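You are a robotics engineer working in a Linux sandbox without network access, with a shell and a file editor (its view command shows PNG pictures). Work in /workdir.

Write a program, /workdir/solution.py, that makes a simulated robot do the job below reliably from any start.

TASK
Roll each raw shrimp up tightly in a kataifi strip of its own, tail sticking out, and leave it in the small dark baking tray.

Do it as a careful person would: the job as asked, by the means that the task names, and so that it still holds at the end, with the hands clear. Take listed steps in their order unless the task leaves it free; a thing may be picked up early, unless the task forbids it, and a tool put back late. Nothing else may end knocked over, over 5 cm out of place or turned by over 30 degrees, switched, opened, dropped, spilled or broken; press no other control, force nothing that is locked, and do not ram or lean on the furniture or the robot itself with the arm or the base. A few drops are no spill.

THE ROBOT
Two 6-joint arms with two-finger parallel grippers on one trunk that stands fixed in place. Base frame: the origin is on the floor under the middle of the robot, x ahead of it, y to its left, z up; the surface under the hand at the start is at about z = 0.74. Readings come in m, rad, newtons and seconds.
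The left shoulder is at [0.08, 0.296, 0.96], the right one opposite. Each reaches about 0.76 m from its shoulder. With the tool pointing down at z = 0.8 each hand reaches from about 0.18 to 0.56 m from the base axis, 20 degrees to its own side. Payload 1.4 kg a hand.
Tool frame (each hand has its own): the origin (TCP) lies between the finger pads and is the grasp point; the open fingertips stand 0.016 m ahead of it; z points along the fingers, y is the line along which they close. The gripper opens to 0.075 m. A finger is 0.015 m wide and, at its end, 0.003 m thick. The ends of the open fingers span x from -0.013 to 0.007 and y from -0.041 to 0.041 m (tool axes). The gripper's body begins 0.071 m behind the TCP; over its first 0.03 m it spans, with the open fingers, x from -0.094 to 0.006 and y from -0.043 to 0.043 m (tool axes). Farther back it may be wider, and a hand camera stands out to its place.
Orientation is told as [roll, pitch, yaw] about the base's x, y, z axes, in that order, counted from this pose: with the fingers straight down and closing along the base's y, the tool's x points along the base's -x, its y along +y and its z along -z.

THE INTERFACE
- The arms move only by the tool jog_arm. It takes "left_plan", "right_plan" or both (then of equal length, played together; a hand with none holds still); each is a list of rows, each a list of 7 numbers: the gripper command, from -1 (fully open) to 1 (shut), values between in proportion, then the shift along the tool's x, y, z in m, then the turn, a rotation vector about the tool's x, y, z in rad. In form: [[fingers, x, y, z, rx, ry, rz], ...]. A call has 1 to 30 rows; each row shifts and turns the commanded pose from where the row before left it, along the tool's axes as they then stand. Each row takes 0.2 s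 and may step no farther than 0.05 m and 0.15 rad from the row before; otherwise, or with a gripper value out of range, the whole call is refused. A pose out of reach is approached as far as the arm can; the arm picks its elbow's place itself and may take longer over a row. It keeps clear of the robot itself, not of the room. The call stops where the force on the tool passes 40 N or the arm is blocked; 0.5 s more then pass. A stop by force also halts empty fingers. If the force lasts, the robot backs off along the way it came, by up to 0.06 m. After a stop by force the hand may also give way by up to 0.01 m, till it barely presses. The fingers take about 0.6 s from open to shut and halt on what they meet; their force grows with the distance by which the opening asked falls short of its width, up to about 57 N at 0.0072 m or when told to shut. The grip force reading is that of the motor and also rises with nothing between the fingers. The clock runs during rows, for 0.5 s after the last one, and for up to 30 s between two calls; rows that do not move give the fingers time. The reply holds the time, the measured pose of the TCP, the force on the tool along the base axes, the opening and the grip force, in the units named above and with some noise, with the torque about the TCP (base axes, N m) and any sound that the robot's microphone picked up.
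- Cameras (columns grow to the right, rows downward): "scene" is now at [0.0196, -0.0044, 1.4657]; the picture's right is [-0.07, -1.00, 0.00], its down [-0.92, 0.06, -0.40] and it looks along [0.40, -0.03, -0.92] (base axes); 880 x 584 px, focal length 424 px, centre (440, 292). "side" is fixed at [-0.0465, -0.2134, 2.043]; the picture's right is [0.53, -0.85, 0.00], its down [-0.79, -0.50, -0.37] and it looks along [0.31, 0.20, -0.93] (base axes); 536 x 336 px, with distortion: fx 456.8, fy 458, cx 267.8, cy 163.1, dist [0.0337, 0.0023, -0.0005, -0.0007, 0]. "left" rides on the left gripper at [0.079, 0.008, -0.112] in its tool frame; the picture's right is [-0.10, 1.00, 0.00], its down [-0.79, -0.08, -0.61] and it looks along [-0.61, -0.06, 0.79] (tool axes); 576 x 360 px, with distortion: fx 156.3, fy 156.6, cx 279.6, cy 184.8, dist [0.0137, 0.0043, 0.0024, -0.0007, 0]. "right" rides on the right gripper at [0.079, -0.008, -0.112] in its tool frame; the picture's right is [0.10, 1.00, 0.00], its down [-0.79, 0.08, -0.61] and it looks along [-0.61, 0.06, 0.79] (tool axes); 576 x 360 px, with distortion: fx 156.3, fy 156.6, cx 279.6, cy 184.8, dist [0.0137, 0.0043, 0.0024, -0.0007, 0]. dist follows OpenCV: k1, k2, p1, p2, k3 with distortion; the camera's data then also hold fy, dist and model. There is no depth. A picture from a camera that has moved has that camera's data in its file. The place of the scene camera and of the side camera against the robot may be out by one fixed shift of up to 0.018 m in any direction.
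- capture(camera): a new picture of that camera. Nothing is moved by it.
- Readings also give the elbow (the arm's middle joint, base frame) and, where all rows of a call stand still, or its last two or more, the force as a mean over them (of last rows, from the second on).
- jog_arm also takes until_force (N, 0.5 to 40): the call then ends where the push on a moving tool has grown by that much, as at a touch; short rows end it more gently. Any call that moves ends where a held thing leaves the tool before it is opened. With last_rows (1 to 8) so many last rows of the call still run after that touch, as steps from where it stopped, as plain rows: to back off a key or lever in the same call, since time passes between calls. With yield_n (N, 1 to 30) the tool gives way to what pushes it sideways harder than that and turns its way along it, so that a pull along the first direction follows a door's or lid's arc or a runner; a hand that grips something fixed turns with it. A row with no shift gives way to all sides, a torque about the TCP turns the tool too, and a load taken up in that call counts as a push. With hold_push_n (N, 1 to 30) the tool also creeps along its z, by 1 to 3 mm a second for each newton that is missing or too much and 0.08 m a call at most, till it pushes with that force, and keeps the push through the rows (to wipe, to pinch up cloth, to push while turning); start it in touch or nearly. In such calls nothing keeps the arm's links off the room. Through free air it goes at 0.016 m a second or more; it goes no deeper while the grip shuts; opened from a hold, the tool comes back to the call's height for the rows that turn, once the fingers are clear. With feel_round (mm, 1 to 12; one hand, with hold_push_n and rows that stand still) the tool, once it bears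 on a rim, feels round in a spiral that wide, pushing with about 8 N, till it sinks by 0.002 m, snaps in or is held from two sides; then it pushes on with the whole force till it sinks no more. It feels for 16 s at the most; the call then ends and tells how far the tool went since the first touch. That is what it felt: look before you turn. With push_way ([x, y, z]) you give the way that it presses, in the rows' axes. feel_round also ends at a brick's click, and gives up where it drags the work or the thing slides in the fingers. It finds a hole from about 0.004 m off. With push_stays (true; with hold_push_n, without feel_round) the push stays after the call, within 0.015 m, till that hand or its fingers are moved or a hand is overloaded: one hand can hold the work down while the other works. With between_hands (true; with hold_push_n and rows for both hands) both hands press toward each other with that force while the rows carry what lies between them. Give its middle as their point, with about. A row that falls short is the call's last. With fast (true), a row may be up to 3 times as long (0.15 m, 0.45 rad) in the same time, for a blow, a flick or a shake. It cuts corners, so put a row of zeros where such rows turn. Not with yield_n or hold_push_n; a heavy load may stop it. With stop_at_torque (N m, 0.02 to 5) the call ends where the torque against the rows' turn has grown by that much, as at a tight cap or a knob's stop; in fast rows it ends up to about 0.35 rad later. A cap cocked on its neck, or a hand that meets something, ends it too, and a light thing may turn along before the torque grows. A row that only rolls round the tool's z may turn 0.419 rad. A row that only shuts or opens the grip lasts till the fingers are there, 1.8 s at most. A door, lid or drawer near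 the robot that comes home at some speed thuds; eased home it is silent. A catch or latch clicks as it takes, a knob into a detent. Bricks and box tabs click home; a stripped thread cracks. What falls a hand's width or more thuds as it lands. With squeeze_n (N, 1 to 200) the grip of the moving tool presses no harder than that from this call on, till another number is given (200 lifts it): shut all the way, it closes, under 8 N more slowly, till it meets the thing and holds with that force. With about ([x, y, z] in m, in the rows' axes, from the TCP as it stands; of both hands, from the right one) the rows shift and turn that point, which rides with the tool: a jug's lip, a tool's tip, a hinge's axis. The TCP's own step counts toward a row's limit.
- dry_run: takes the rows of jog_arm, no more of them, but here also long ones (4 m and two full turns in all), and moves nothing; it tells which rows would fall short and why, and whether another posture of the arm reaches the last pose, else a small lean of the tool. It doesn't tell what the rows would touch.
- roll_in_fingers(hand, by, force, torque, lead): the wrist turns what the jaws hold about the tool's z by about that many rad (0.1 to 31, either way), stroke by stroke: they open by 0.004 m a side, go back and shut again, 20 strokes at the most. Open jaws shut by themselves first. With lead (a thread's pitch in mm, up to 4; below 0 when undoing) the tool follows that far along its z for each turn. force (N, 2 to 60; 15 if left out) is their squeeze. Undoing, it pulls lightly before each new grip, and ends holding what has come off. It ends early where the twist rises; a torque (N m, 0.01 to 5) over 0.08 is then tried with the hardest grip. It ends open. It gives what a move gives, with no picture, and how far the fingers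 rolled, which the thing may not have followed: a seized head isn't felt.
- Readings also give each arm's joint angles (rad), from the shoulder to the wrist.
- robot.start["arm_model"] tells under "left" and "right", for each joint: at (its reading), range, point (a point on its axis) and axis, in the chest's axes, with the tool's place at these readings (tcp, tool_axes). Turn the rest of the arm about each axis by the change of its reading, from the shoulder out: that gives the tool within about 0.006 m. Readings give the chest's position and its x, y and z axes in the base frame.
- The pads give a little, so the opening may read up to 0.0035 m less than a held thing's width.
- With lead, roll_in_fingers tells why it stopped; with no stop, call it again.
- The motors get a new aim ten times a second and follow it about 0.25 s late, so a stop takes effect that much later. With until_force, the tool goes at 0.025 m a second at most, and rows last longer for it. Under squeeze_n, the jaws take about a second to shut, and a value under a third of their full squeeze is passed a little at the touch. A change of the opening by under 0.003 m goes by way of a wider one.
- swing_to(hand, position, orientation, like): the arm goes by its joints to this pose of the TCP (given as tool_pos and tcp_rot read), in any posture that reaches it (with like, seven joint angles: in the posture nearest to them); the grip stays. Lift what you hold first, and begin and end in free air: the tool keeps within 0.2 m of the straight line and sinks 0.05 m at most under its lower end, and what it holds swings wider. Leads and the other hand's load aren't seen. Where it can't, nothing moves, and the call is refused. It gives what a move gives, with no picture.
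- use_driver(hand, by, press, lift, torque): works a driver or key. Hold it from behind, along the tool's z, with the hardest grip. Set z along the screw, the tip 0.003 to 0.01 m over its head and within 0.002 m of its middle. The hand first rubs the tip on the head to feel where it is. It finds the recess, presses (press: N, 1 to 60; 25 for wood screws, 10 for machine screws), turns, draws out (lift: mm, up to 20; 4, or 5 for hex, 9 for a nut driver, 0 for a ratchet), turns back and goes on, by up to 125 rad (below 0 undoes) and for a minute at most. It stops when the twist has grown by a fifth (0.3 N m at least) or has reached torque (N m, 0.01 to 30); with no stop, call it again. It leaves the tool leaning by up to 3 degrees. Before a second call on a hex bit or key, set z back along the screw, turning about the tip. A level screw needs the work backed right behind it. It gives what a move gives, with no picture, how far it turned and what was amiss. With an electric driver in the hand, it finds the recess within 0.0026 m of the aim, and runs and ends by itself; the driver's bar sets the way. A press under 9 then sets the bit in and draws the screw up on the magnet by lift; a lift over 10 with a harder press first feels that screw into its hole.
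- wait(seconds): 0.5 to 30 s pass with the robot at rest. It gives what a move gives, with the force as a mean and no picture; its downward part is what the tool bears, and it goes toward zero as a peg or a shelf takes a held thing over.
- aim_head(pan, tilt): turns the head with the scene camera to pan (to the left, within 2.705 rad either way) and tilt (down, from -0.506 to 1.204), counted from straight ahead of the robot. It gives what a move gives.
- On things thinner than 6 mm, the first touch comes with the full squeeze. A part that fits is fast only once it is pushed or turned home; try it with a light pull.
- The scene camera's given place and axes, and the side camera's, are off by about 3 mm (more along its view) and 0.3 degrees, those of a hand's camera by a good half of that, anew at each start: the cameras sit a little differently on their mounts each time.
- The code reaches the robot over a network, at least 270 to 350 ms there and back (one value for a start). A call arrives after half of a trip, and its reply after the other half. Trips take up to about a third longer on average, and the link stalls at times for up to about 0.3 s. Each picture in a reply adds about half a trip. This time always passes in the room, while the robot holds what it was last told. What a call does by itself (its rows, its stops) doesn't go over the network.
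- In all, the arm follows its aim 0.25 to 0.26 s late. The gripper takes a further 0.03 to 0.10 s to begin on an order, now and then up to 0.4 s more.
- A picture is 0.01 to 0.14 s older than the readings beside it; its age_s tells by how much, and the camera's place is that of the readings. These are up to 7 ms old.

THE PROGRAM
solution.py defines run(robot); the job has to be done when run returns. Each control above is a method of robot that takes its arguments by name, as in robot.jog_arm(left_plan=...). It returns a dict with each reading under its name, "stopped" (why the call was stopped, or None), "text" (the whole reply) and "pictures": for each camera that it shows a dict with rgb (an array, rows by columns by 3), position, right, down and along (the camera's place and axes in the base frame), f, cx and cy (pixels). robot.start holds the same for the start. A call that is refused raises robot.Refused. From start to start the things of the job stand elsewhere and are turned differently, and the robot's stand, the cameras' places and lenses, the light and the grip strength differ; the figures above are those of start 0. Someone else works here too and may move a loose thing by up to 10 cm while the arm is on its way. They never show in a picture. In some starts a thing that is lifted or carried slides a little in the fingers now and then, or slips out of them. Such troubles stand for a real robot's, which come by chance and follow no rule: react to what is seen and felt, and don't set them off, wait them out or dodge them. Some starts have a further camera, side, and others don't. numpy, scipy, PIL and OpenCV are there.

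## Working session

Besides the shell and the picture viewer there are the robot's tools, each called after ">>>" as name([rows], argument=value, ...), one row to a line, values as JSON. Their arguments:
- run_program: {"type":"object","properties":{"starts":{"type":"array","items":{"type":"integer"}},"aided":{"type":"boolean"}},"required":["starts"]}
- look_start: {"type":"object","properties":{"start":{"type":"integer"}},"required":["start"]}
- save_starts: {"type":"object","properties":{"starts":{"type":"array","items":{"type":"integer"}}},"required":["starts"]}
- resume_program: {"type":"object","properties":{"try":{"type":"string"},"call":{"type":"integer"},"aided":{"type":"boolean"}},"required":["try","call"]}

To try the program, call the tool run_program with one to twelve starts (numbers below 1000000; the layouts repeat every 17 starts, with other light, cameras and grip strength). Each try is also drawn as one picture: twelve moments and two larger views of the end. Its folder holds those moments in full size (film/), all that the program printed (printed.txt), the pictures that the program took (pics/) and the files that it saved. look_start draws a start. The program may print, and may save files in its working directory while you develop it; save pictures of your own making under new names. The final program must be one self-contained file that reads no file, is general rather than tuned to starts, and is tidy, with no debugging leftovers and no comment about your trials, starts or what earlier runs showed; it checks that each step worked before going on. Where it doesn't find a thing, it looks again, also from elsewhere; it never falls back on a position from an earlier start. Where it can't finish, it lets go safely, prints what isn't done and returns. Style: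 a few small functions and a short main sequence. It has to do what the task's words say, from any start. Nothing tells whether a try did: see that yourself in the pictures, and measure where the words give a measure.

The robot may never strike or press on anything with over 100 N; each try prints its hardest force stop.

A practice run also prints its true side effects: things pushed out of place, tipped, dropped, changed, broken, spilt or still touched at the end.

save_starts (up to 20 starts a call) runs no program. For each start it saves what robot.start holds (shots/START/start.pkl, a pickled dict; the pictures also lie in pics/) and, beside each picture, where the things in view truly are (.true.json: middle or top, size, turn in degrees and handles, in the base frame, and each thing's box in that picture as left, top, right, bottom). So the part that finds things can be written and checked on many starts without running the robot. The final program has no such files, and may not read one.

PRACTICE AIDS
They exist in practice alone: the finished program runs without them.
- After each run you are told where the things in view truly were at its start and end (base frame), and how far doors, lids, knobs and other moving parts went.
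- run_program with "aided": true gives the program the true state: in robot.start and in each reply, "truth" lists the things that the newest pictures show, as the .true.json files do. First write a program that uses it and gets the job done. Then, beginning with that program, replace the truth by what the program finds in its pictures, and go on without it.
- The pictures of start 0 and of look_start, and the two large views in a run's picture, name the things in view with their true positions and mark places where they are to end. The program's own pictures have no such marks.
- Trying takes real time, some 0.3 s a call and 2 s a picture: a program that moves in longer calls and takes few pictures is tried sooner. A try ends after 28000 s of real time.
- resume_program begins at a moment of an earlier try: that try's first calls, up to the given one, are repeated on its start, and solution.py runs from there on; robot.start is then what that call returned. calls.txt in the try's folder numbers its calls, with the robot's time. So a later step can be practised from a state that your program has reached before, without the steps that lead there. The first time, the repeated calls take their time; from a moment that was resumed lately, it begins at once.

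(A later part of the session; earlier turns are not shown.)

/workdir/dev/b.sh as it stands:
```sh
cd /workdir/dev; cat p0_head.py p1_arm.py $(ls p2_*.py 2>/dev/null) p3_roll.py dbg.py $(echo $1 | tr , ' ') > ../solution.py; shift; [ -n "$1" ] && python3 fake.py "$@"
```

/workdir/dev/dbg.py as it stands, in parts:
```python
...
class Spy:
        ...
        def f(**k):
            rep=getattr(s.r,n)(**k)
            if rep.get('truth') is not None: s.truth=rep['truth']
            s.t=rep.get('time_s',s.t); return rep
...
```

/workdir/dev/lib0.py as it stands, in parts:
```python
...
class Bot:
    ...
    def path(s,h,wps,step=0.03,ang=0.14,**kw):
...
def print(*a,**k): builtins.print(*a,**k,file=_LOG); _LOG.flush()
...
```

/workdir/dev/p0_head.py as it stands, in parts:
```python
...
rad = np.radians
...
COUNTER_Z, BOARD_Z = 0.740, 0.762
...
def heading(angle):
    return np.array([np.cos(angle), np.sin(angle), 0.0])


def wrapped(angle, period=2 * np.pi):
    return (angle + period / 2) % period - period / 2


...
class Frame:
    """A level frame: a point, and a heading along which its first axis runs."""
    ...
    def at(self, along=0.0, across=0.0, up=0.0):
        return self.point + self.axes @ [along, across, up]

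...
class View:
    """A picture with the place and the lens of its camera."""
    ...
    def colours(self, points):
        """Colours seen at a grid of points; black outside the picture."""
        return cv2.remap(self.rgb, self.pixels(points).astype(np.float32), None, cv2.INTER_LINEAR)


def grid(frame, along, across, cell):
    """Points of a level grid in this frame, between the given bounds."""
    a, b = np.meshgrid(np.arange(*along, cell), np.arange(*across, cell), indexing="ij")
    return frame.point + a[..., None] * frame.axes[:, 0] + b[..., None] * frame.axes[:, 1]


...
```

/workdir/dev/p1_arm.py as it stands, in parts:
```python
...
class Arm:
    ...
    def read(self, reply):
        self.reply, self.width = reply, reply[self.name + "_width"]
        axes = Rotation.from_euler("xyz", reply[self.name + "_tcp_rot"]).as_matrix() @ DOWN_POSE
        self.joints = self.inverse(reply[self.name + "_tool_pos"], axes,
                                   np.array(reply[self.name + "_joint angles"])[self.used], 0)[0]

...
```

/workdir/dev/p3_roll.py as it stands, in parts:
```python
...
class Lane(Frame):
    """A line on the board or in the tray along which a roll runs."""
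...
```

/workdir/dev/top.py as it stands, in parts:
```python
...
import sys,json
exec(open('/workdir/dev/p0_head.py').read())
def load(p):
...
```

View /workdir/v/a.png

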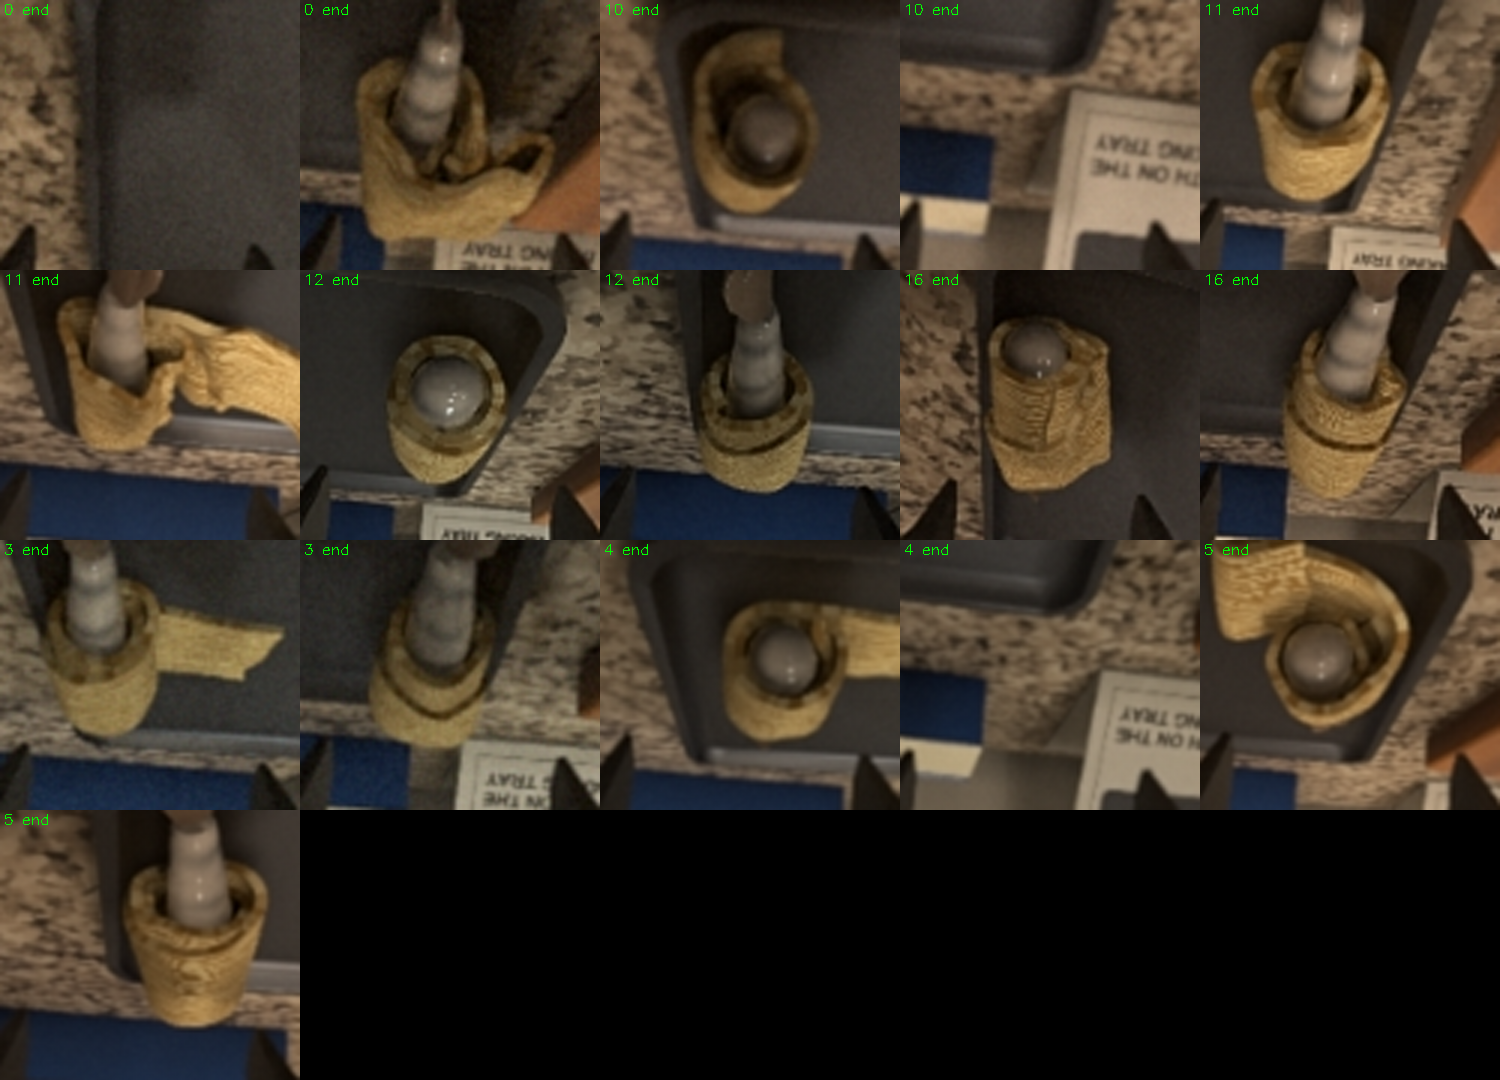

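```bash
cd /workdir; cat > dev/lg.sh <<'E'
# condensed logs: lg.sh RUN starts...
r=$1; shift
for n in "$@"; do echo "== $n"; grep -v "^cal" runs/${r}_start$n/log.txt | awk '/^STOP.*body/{b++; next} /^g[0-9]/{split($4,s,","); split($9,L,","); printf "%s %s %s %s|",$1,s[1],$6,L[1]; next} /^(pinch|tray) floor/{next} {if(b)printf "(body x%d) ",b; b=0; sub(/ w[0-9]+ tip[-0-9,]+/,""); gsub(/\. +/," "); print}' | cut -c1-${W:-520} | head -${H:-40}; done
E
sh dev/lg.sh 032 16 5 13 8 11 12; tail -4 runs/032_start1/log.txt | cut -c1-150; for d in runs/032_start*; do echo -n "$d $(stat -c %y $d/d001_scene.pkl | cut -c12-19) $(stat -c %y $d/log.txt | cut -c12-19); "; done
```

```text
== 16
{'lift': 0.003, 'press': 0}
(body x1) pick [101 0 10.] floor 5.4 w20.5
pick [-1 0 10.] floor 3.6 w20.8
laid s42,-2,13 y-3 a74 r44 o2 L168,2,-1
pick [-95 0 10.] floor 7.4 w21.1
laid s74,2,13 y-1 a81 r75 o-2 L138,-2,-1
pick [-93 0 10.] floor 7.8 w20.5
laid s84,-12,10 y29 a84 r84 o12 L107,12,1
pick [-61 0 10.] floor 6.0 w21.1
laid s81,5,12 y4 a82 r82 o-5 L114,-5,1
pick [-87 0 10.] floor 7.9 w24.0
laid s38,1,16 y2 a68 r41 o-1 L97,-1,1
pick [-88 0 10.] floor 6.2 STOP left stopped in row 5 (left hand): the held thing left the tool; the commanded pose is now the  []
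w17.3
STOP left stopped in row 4 (left hand): the held thing left the tool; the commanded pose is now the  []
pick [-90 0 10.] floor 7.4 w20.8
laid s61,3,10 y0 a82 r61 o-3 L75,-3,1
pick [-91 0 10.] floor 8.0 w20.8
laid s75,4,11 y-1 a82 r75 o-4 L62,-4,1
pick [-93 0 10.] floor 6.6 w20.8
laid s69,1,10 y-1 a83 r69 o-1 L69,-1,1
held right -5 5 s69,1,10 y-1 a82 r59 o0 L69,-1,1
folded s69,1,10 y-1 a271 r21 o3 L69,-1,1
carry right [-15 0 25 10.] floor 4.3
pinched s0,-1,7 y0 a274 r22 o3 L68,-0,-3
over s28,-4,19 y-9 a303 r19 o3 L106,-37,3
left s11,-4,12 y-4 a276 r27 o4 L110,-36,3
g24 s8 a278 L107|g27 s8 a280 L105|g24 s5 a289 L101|g26 s3 a295 L99|g25 s3 a297 L97|g25 s4 a302 L94|g27 s6 a298 L92|g25 s6 a306 L90|g27 s10 a320 L85|g28 s8 a338 L83|g28 s9 a348 L80|g26 s10 a13 L75|g27 s10 a30 L71|g28 s9 a41 L67|g28 s8 a94 L56|g29 s8 a114 L45|g27 s8 a140 L41|g24 s13 a213 L25|g27 s11 a226 L17|g28 s11 a225 L17|(body x9) t845
pick [-69 0 10.] floor -0.3 w21.1
pick [ 0 0 10.] floor 3.9 w20.8
laid s49,6,13 y0 a76 r50 o-6 L180,-6,-1
pick [-91 0 10.] floor 4.5 w20.8
laid s56,9,13 y0 a78 r57 o-9 L173,-9,-1
pick [-91 0 10.] floor 5.1 w21.1
laid s50,4,13 y0 a77 r52 o-4 L176,-4,-1
pick [-91 0 10.] floor 4.4 w21.1
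laid s57,6,12 y0 a79 r58 o-6 L162,-6,-1
pick [-90 0 10.] floor 4.8 w20.2
laid s58,2,11 y8 a80 r58 o-2 L160,-2,-2
pick [-82 0 10.] floor 5.2 w21.1
== 5
{'lift': 0.001, 'press': 0}
pick [-42 0 10.] floor -0.2 w21.0
pick [-10 0 10.] floor 0.3 w21.1
laid s79,8,11 y-1 a69 r85 o-8 L139,-8,1
pick [-98 0 10.] floor 3.0 w20.5
laid s74,-10,12 y1 a67 r81 o10 L144,10,1
pick [-95 0 10.] floor 3.7 w19.7
laid s68,-0,12 y0 a64 r76 o0 L151,0,1
held right -25 5 s68,-0,12 y0 a61 r64 o0 L151,0,1
folded s69,2,12 y0 a62 r64 o-2 L150,-2,1
(body x1) held right -29 5 s62,0,12 y0 a81 r61 o-0 L150,0,1
folded s68,-0,12 y1 a95 r22 o0 L145,1,1
carry right [-15 0 25 10.] floor 2.7
pinched s1,1,9 y0 a90 r14 o-1 L145,-2,-2
over s29,5,19 y0 a131 r13 o-0 L134,-6,8
left s21,4,10 y6 a124 r16 o-1 L136,-6,-1
g23 s11 a195 L65|g27 s8 a252 L65|g23 s3 a279 L64|g24 s2 a279 L63|g24 s5 a279 L62|g27 s8 a283 L59|g24 s4 a285 L56|g27 s6 a285 L55|g25 s7 a287 L54|g25 s6 a289 L50|g24 s8 a289 L47|g24 s9 a293 L42|g25 s9 a301 L34|g26 s15 a328 L22|g29 s25 a33 L5|t604
pick [73 0 10.] floor -5.3 w20.6
pick [-11 0 10.] floor 0.3 w20.6
laid s69,3,13 y0 a79 r71 o-3 L161,-3,1
held left -35 5 s69,3,13 y0 a92 r66 o-2 L161,-3,1
folded s69,3,13 y0 a250 r28 o-8 L161,-3,1
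carry left [-15 0 -10 10.] floor 0.2
pinched s-0,4,13 y0 a283 r26 o-8 L161,-3,1
over s13,-0,20 y7 a285 r26 o-5 L142,-8,1
left s4,-2,13 y-3 a277 r23 o-8 L150,-7,2
carry right [-15 0 25 10.] floor 2.8
pinched s-3,3,9 y-4 a282 r21 o-8 L153,-1,-1
over s31,6,17 y-1 a312 r23 o-6 L148,-10,14
left s13,3,11 y1 a280 r26 o-5 L154,-9,14
g25 s16 a297 L148|g25 s16 a296 L143|g26 s19 a334 L130|g24 s25 a52 L111|g28 s25 a97 L96|g28 s22 a160 L80|g28 s21 a210 L64|g29 s20 a265 L48|g28 s17 a312 L36|g28 s28 a32 L12|t1016
== 13
{'lift': 0.003, 'press': 0.001}
STOP left  ['w 20 (row 20: joint 4 at its end (1 is at the shoulder); short by 0.008 m and 0.035 rad)']
STOP left  ['w 2 (row 2: joint 4 at its end (1 is at the shoulder); short by 0.005 m and 0.017 rad)']
pick [-42 0 10.] floor 5.4 w21.1
pick [-2 0 10.] floor 4.0 STOP left stopped in row 7 (left hand): the held thing left the tool; the commanded pose is now the  []
w0.0
pick [ 1 0 10.] floor 3.8 w20.8
laid s56,0,13 y1 a76 r57 o-0 L173,-0,1
pick [-91 0 10.] floor 6.0 w20.9
laid s78,-5,13 y-3 a79 r79 o5 L133,5,1
pick [-96 0 10.] floor 7.9 w20.5
laid s69,-10,10 y4 a69 r75 o10 L134,10,1
pick [-87 0 10.] floor 7.9 STOP left stopped in row 7 (left hand): the held thing left the tool; the commanded pose is now the  []
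w0.0
STOP left  ['w 14 (row 14: joint 4 at its end (1 is at the shoulder); short by 0.011 m and 0.035 rad)']
pick [-92 0 10.] floor 6.6 w20.5
laid s65,-6,11 y-3 a64 r73 o6 L140,6,1
pick [-95 0 10.] floor 7.9 w20.8
laid s71,-1,10 y0 a67 r77 o1 L135,1,1
AttributeError: 'NoneType' object has no attribute 'sin'

The above exception was the direct cause of the following exception:

Traceback (most recent call last):
  File "solution.py", line 761, in run
    try: main(Spy(robot))
         ~~~~^^^^^^^^^^^^
  File "solution.py", line 733, in main
    roll_up(left, right, board, lane, tray, second)
    ~~~~~~~^^^^^^^^^^^^^^^^^^^^^^^^^^^^^^^^^^^^^^^^
  File "solution.py", line 711, in roll_up
    roll = fold_flap([left, right] if second else [right, left], board, lane)
  File "solution.py", line 576, in fold_flap
    arm = handier(arms, places)
  File "solution.py", line 441, in handier
    leans = [arm.least_lean(*places(arm)) for arm in arms]
                             ~~~~~~^^^^^
  File "solution.py", line 574, in places
    return [lane.hand(arm, 0.0, 0.0, tilt), lane.hand(arm, 0.01, 0.05, tilt), *flap_path(arm, lane, 0.01, tilt, FLAP)[::6]]
            ~~~~~~~~~^^^^^^^^^^^^^^^^^^^^^
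== 8
{'lift': 0.001, 'press': 0.001}
pick [37 0 10.] floor 3.0 w20.9
pick [ 1 0 10.] floor 2.5 w20.9
laid s54,-1,13 y1 a76 r56 o1 L175,1,1
pick [-86 0 10.] floor 5.7 w20.5
laid s34,-6,13 y10 a71 r36 o6 L175,6,1
pick [-76 0 10.] floor 5.2 w20.5
laid s79,-7,13 y4 a81 r80 o7 L131,7,1
pick [-83 0 20.] floor 5.0 w21.6
laid s18,-23,21 y6 a43 r27 o23 L133,23,1
pick [-89 0 15.] floor 6.3 w20.5
laid s61,1,10 y11 a82 r61 o-1 L89,-1,1
pick [-84 0 20.] floor 4.3 w20.5
laid s74,-10,12 y0 a82 r75 o10 L75,10,1
pick [-95 0 25.] floor 4.9 w20.2
laid s71,7,12 y3 a82 r72 o-7 L74,-7,1
pick [-92 0 20.] floor 2.9 w19.1
laid s60,8,9 y0 a83 r60 o-8 L80,-8,1
pick [-96 0 20.] floor 3.1 w20.5
laid s57,4,8 y-1 a83 r57 o-4 L82,-4,1
STUCK the shrimp will not lie across its strip
== 11
{'lift': 0.003, 'press': 0.001}
pick [-66 0 10.] floor -1.0 w20.9
pick [10 0 10.] floor 2.2 w20.5
laid s80,9,13 y4 a80 r81 o-9 L149,-9,1
pick [105 0 10.] floor 3.4 w20.9
laid s35,-4,13 y-6 a71 r37 o4 L171,4,1
pick [94 0 10.] floor 5.3 w20.9
laid s13,-3,18 y2 a40 r20 o3 L143,3,1
pick [101 0 10.] floor 5.0 w20.5
laid s68,1,13 y6 a81 r69 o-1 L86,-1,1
pick [106 0 10.] floor 3.3 w20.9
laid s67,-0,12 y-3 a81 r68 o0 L89,0,1
held right -5 5 s69,-1,12 y-4 a81 r68 o1 L88,1,1
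folded s69,-1,12 y-4 a234 r21 o7 L88,1,1
carry right [-15 0 25 10.] floor 4.0
pinched s2,-4,9 y0 a212 r18 o8 L89,3,-3
over s24,-1,20 y-5 a254 r18 o7 L144,-0,12
left s14,1,12 y0 a260 r21 o8 L147,-4,4
g28 s13 a281 L143|g26 s12 a308 L135|g27 s16 a2 L120|g26 s21 a74 L101|g29 s17 a111 L90|g26 s17 a178 L73|g27 s18 a228 L57|g32 s16 a273 L42|g29 s16 a325 L28|g28 s22 a44 L5|t530
pick [19 0 10.] floor 6.2 STOP left stopped in row 7 (left hand): the held thing left the tool; the commanded pose is now the  []
w0.0
pick [15 0 10.] floor 1.5 w20.5
pick [ 7 0 10.] floor 3.1 w20.5
laid s55,-6,11 y0 a78 r56 o6 L176,6,1
pick [-80 0 10.] floor 4.5 w20.5
laid s62,-5,11 y0 a79 r63 o5 L168,5,1
pick [-80 0 10.] floor 4.3 w20.9
laid s70,-1,11 y1 a80 r71 o1 L161,1,1
held left -35 5 s70,-1,11 y1 a96 r64 o2 L161,1,1
folded s72,-2,11 y5 a239 r34 o-1 L157,3,1
carry left [-15 0 5 10.] floor 4.2
pinched s-0,-3,9 y2 a287 r24 o-2 L157,0,-3
over s13,-4,19 y10 a303 r25 o-0 L136,-0,1
left s-2,-4,11 y-1 a250 r26 o-2 L151,0,1
carry right [-15 0 25 10.] floor 1.6
pinched s-1,1,9 y-1 a275 r18 o-4 L153,2,-1
over s36,-2,20 y2 a318 r15 o-4 L151,-10,2
left s17,-3,11 y-6 a280 r18 o-4 L160,-9,15
g26 s12 a296 L151|g26 s11 a287 L150|g26 s8 a289 L149|g26 s8 a297 L147|g24 s7 a297 L146|g24 s7 a303 L144|g23 s6 a300 L143|g24 s9 a295 L139|g26 s7 a298 L138|g25 s8 a302 L133|g25 s8 a300 L131|g25 s11 a299 L126|g26 s12 a309 L126|g26 s10 a307 L126|g24 s10 a297 L125|g24 s10 a302 L123|g25 s7 a292 L124|g25 s12 a288 L118|g25 s9 a310 L121|g25 s11 a305 L117|t1215
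== 12
{'lift': 0.001, 'press': 0.001}
pick [-96 0 10.] floor 4.4 w20.7
pick [ 4 0 10.] floor 2.6 w21.1
laid s55,2,13 y0 a76 r57 o-2 L173,-2,1
pick [-89 0 10.] floor 5.9 w20.8
laid s57,0,13 y4 a76 r59 o-0 L171,-0,1
pick [-85 0 10.] floor 5.7 w21.5
laid s59,-3,13 y0 a77 r61 o3 L169,3,1
pick [-90 0 10.] floor 6.0 w20.8
laid s81,-1,12 y0 a81 r82 o1 L151,1,1
pick [-89 0 10.] floor 5.5 w19.2
laid s68,1,10 y9 a81 r69 o-1 L162,-1,1
pick [-81 0 10.] floor 5.3 w21.1
laid s60,2,10 y-4 a80 r61 o-2 L171,-2,1
pick [-95 0 10.] floor 5.7 w20.8
laid s62,-6,12 y-4 a78 r63 o6 L168,6,1
pick [-94 0 10.] floor 5.7 w19.5
laid s62,1,12 y-4 a79 r63 o-1 L167,-1,1
held right -40 5 s62,1,12 y-4 a90 r59 o1 L167,-1,1
folded s63,1,12 y2 a239 r26 o2 L165,-1,1
carry right [-15 0 25 10.] floor 2.3
pinched s-0,-1,10 y0 a286 r16 o3 L166,-3,-1
over s29,4,24 y-3 a323 r18 o1 L152,16,11
left s13,3,12 y2 a287 r17 o2 L158,15,15
g27 s13 a317 L151|g27 s21 a34 L138|g25 s11 a67 L131|g25 s13 a103 L122|g26 s11 a132 L115|g27 s11 a151 L109|g26 s9 a180 L105|g26 s11 a199 L98|g28 s14 a224 L89|g26 s16 a262 L79|g28 s15 a312 L68|g28 s11 a344 L60|g29 s10 a15 L53|g29 s13 a64 L42|g26 s12 a93 L33|g30 s13 a113 L26|g30 s17 a162 L13|g30 s17 a181 L7|t771
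pick [56 0 10.] floor -0.7 w20.7
pick [ 3 0 10.] floor 2.5 w20.8
laid s50,2,13 y-2 a76 r51 o-2 L175,-2,1
pick [86 0 10.] floor 3.9 w20.6
laid s77,-8,12 y-3 a80 r78 o8 L147,8,1
pick [-94 0 10.] floor 5.3 w20.3
laid s74,3,11 y0 a82 r74 o-3 L145,-3,1
pick [-92 0 10.] floor 3.6 w20.6
laid s66,-0,10 y0 a82 r66 o0 L153,0,1
held left -40 5 s65,-0,10 y0 a92 r61 o0 L154,0,1
folded s67,-0,11 y0 a249 r29 o-2 L152,0,1
carry left [-15 0 -10 10.] floor 3.5
pinched s1,2,8 y-1 a262 r15 o-4 L151,0,-2
over s14,2,16 y3 a261 r13 o-2 L155,-23,6
left s2,-1,11 y-5 a264 r15 o-3 L159,-26,2
    bd=things(robot,'board')[0]; t=things(robot,'tray')[0]; strips=[strip_ends(s) for s in things(robot,'strip')]
       ~~~~~~~~~~~~~~~~~~~~~^^^
IndexError: list index out of range

runs/032_start0 03:25:04 03:49:38; runs/032_start1 03:24:32 03:24:32; runs/032_start10 03:25:00 03:59:56; runs/032_start11 03:24:33 04:18:01; runs/032_start12 03:23:56 04:21:55; runs/032_start13 03:25:04 03:32:15; runs/032_start16 03:23:54 04:33:13; runs/032_start2 03:23:56 03:25:00; runs/032_start3 03:24:30 04:12:37; runs/032_start4 03:23:54 03:56:07; runs/032_start5 03:24:33 04:06:31; runs/032_start8 03:25:04 03:35:41; 
```

```bash
cd /workdir/dev; cat > ds.py <<'E'
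import pickle,glob,sys,numpy as np,cv2
G={}
def code(*files):
    src=''.join(open('/workdir/dev/'+f).read() for f in files); src='\n'.join(l for l in src.split('\n') if '#DBG' not in l); exec(src,G); return G
code('p0_head.py','p1_arm.py',*[f.split('/')[-1] for f in sorted(glob.glob('/workdir/dev/p2_*.py'))],'p3_roll.py'); globals().update({k:v for k,v in G.items() if not k.startswith('__')})
np.set_printoptions(precision=1,suppress=True,linewidth=200)
def load(f):
    d=pickle.load(open(f,'rb')); v=View.__new__(View); v.__dict__.update(d['view']); v.rgb=v.rgb.astype(np.float32); d['v']=v; d['name']=f.split('/')[-2].replace('_start','.')[1:]+'.'+f.split('/')[-1][1:4].lstrip('0')
    if d['near']: d['near']=Lane(*d['near'])
    t=d['truth'] or []; d['T']=t['things'] if isinstance(t,dict) else t; return d
def th(d,name): return [x for x in d['T'] if name in x['name'] and ('centre' in x or 'top' in x)]
def files(pat,tag): return sorted(glob.glob(f'/workdir/runs/{pat}/d*_{tag}.pkl'))
def label(im,t):
    im=np.ascontiguousarray(np.clip(im,0,255).astype(np.uint8)); cv2.putText(im,t,(2,11),0,0.38,(0,255,0)); return im
def sheet(ims,cols,out='/workdir/v/a.png'):
    h,w=max(i.shape[0] for i in ims),max(i.shape[1] for i in ims); rows=-(-len(ims)//cols); S=np.zeros((rows*h,cols*w,3),np.uint8)
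    for k,i in enumerate(ims): S[k//cols*h:k//cols*h+i.shape[0],k%cols*w:k%cols*w+i.shape[1]]=i
    cv2.imwrite(out,S[...,::-1])
def lane_pic(d,along=(-0.04,0.07),across=(-0.05,0.05),up=0.013,cell=0.0006,gain=1.3):
    n=d['near']; return label(d['v'].colours(grid(Frame(n.at(up=up),n.yaw),along,across,cell)).transpose(1,0,2)[::-1]*gain,d['name'])
E
python3 - <<'E'
import sys; sys.path.insert(0,'/workdir/dev')
from ds import *
ims=[]
for pat,sl in (('032_start11',slice(-22,-14)),('032_start11',slice(0,8)),('032_start12',slice(0,8)),('032_start10',slice(0,8)),('032_start5',slice(-12,-4))):
    ims+=[lane_pic(load(f)) for f in files(pat,'roll')[sl]]
sheet(ims,8)
E
```

```text
(no output)
```

View /workdir/v/a.png

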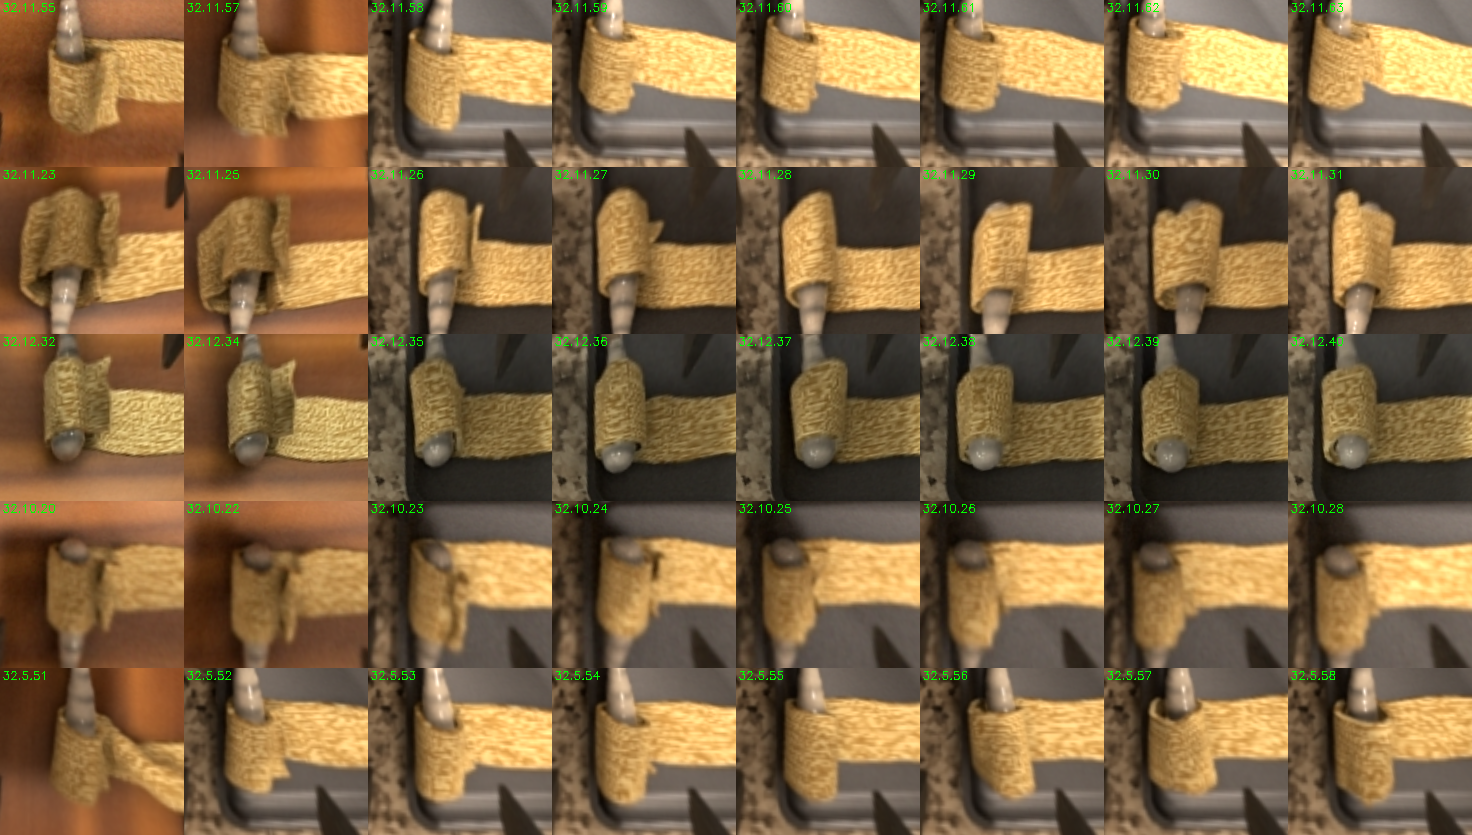

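```bash
cd /workdir/dev; python3 - <<'E'
import sys; sys.path.insert(0,'/workdir/dev')
from ds import *
ims=[]
for n in (0,1,2,3,4,5,8,10,11,12,13,16):
    f=files(f'032_start{n}','scene'); d=load(f[min(1,len(f)-1)])
    ims.append(label(d['v'].colours(grid(Frame([0,0,0.75],0),(0.14,0.76),(-0.54,0.54),0.0021))[::-1,::-1]*1.2,d['name']))
sheet(ims,3)
E
```

```text
(no output)
```

View /workdir/v/a.png

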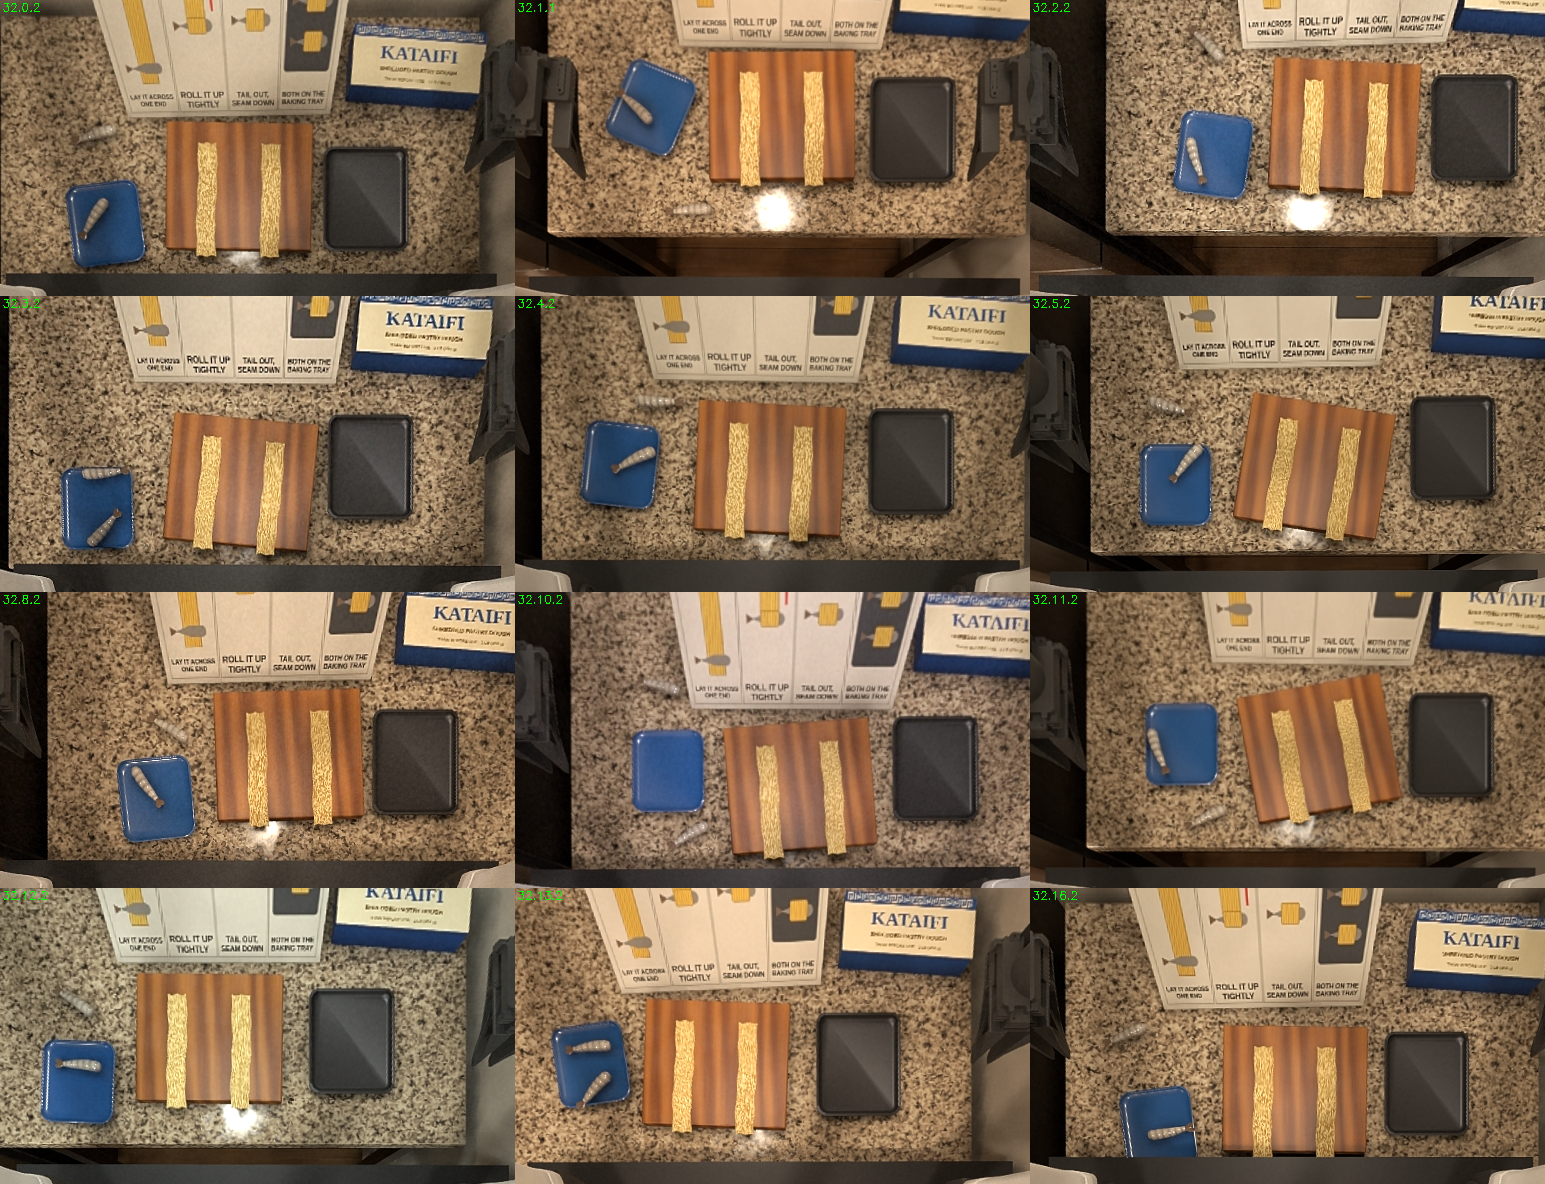

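```bash
cd /workdir/dev; cat >> ds.py <<'E'
def grip_point(t): return np.array(t['centre'])+0.021*heading(rad(t['yaw']))
def ends(t): c=np.array(t['own_corners']); return np.array([c[:2].mean(0),c[2:].mean(0)])
def true_board(d):
    b=th(d,'board'); return Frame([*b[0]['centre'][:2],BOARD_Z],wrapped(rad(b[0]['yaw']+90),np.pi)) if b else None
E
python3 - <<'E'
import sys; sys.path.insert(0,'/workdir/dev')
from ds import *
def ch(c): c=c.reshape(-1,3); c=c[c.sum(1)>0]; return np.c_[np.log((c[:,0]+4)/(c[:,1]+4)),np.log((c[:,1]+4)/(c[:,2]+4)),np.log(c[:,1]+4)]
def f(c,ref=0):
    if not len(c): return '-'
    m=np.median(c,0)-ref; return '%3d %3d %4d'%tuple(m*100)+' (%d %d)'%tuple(c[:,:2].std(0)*100)
print('granite abs | wood, strip, shrimp0, shrimp1, fan, tray, dish relative')
for n in (0,3,4,5,8,10,11,12,13,16):
  for tag in ('scene','shrimp'):
    d=load(files(f'032_start{n}',tag)[1 if tag=='scene' else 0]); d0=load(files(f'032_start{n}','scene')[1]); v=d['v']; b=true_board(d0)
    if tag=='scene': v.position+=0
    gr=ch(v.colours(grid(Frame([*b.point[:2],.74],b.yaw),(-0.1,0.12),(0.155,0.175),0.002))); ref=np.median(gr,0)
    out=[f(gr),f(ch(v.colours(grid(b,(-0.1,0.1),(0.1,0.14),0.002))),ref),f(ch(v.colours(grid(b,(-0.1,0.05),(0.058,0.072),0.002))),ref)]
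    if tag=='shrimp':
        t=min(th(d,'raw'),key=lambda t:np.linalg.norm(grip_point(t)-d['near'].point)); s=Frame(t['centre'],rad(t['yaw'])); out+=[f(ch(v.colours(grid(s,(-0.01,0.035),(-0.004,0.004),0.001))),ref),f(ch(v.colours(grid(s,(-0.043,-0.036),(-0.003,0.003),0.001))),ref)]
    else:
        t=th(d,'tray')[0]; out+=['','',f(ch(v.colours(grid(Frame(t.get('top',t.get('centre')),0),(-0.07,0.07),(-0.05,0.05),0.002))),ref)]
    print('%2d'%n,tag[:2],' | '.join(out))
E
```

```text
granite abs | wood, strip, shrimp0, shrimp1, fan, tray, dish relative
 0 sc  43  52  451 (10 12) |  -1  -6   -3 (2 6) | -23  -5   49 (3 7) |  |  | -37 -45  -50 (1 2)
 0 sh  19  27  474 (2 5) |  25  24  -39 (15 18) |   0   1 -132 (3 14) |  -4  -7  -38 (0 1) |   8   6  -86 (2 5)
 3 sc  19  27  462 (11 13) |  22  16   -9 (1 5) |   0  22   47 (2 7) |  |  | -14 -23  -58 (2 2)
 3 sh  18  26  474 (2 4) |  26  26  -33 (14 17) |   0   4 -127 (3 13) |  -5 -10  -41 (5 8) |  -1  -9  -32 (2 3)
 4 sc  22  32  443 (11 12) |  21  14    1 (1 6) |  -2  16   61 (2 7) |  |  | -14 -22  -58 (1 1)
 4 sh  23  29  447 (3 4) |  28  33  -26 (13 18) |   0  10 -117 (5 13) |  -7  -8  -23 (2 3) |  10   7  -88 (4 5)
 5 sc  18  28  468 (4 8) |  24  17  -25 (3 8) |   2  25   26 (2 7) |  |  |  -9 -17  -85 (1 1)
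 5 sh  23  29  448 (3 4) |  28  30  -25 (15 21) |   0  21   46 (4 16) |  -7 -11   18 (1 2) |   6   2  -40 (2 5)
 8 sc  28  37  453 (12 16) |  15   5    0 (2 6) |  -3  16   48 (4 12) |  |  | -15 -24  -62 (2 3)
 8 sh  19  27  463 (2 2) |  28  27  -22 (1 6) | - |  -7 -11   13 (1 2) |   7   1  -18 (1 1)
10 sc  19  19  462 (3 3) |  21  13   -6 (2 6) |   1  23   44 (1 4) |  |  | -10 -19  -72 (1 2)
10 sh  17  26  437 (3 6) |  28  31    0 (12 15) |   0  22   82 (1 4) |  -7  -9   43 (1 2) |   6   1  -11 (1 2)
11 sc  20  28  460 (3 5) |  21  11  -11 (3 8) |   2  25   32 (1 4) |  |  | -10 -18  -77 (1 1)
11 sh  22  29  425 (3 5) |  24  21  -20 (15 19) |   0  22   66 (4 7) |  -7  -9   48 (1 3) |   6   1  -11 (3 4)
12 sc  10  21  474 (2 5) |  28  27  -24 (1 6) |   1  23   44 (1 5) |  |  | -10 -19  -62 (1 1)
12 sh  20  25  433 (3 6) |  28  30  -12 (14 19) |   0  19   76 (4 10) |  -7  -9    7 (1 2) |   5   0  -26 (2 4)
13 sc  30  40  452 (12 15) |  21  18   -4 (2 5) |  -6  11   63 (2 6) |  |  | -19 -30  -37 (1 1)
13 sh  19  28  458 (2 3) |  27  28   -9 (12 16) |   0  13  -97 (2 13) |  -5  -9    6 (0 1) |   7   2  -22 (1 2)
16 sc  21  30  464 (4 8) |  22  14  -12 (2 7) |   1  23   43 (2 8) |  |  | -11 -19  -73 (1 1)
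16 sh  24  32  468 (2 3) | - | - |  -7 -11    1 (1 1) |   0  -5  -32 (11 17)
```

```bash
cd /workdir/dev; python3 - <<'E'
import sys; sys.path.insert(0,'/workdir/dev')
from ds import *
ims=[]
for n in (0,3,4,5,8,10,11,12,13,16):
    fs=files(f'032_start{n}','shrimp'); ds=[load(f) for f in fs]; off=[d for d in ds if d['near'].point[2]<0.755]; on=[d for d in ds if d['near'].point[2]>0.755]
    for d in (off[0],off[-1],on[0],on[3]): ims.append(lane_pic(d,(-0.09,0.05),(-0.04,0.04),0.01,0.00075))
sheet(ims,8)
E
```

```text
(no output)
```

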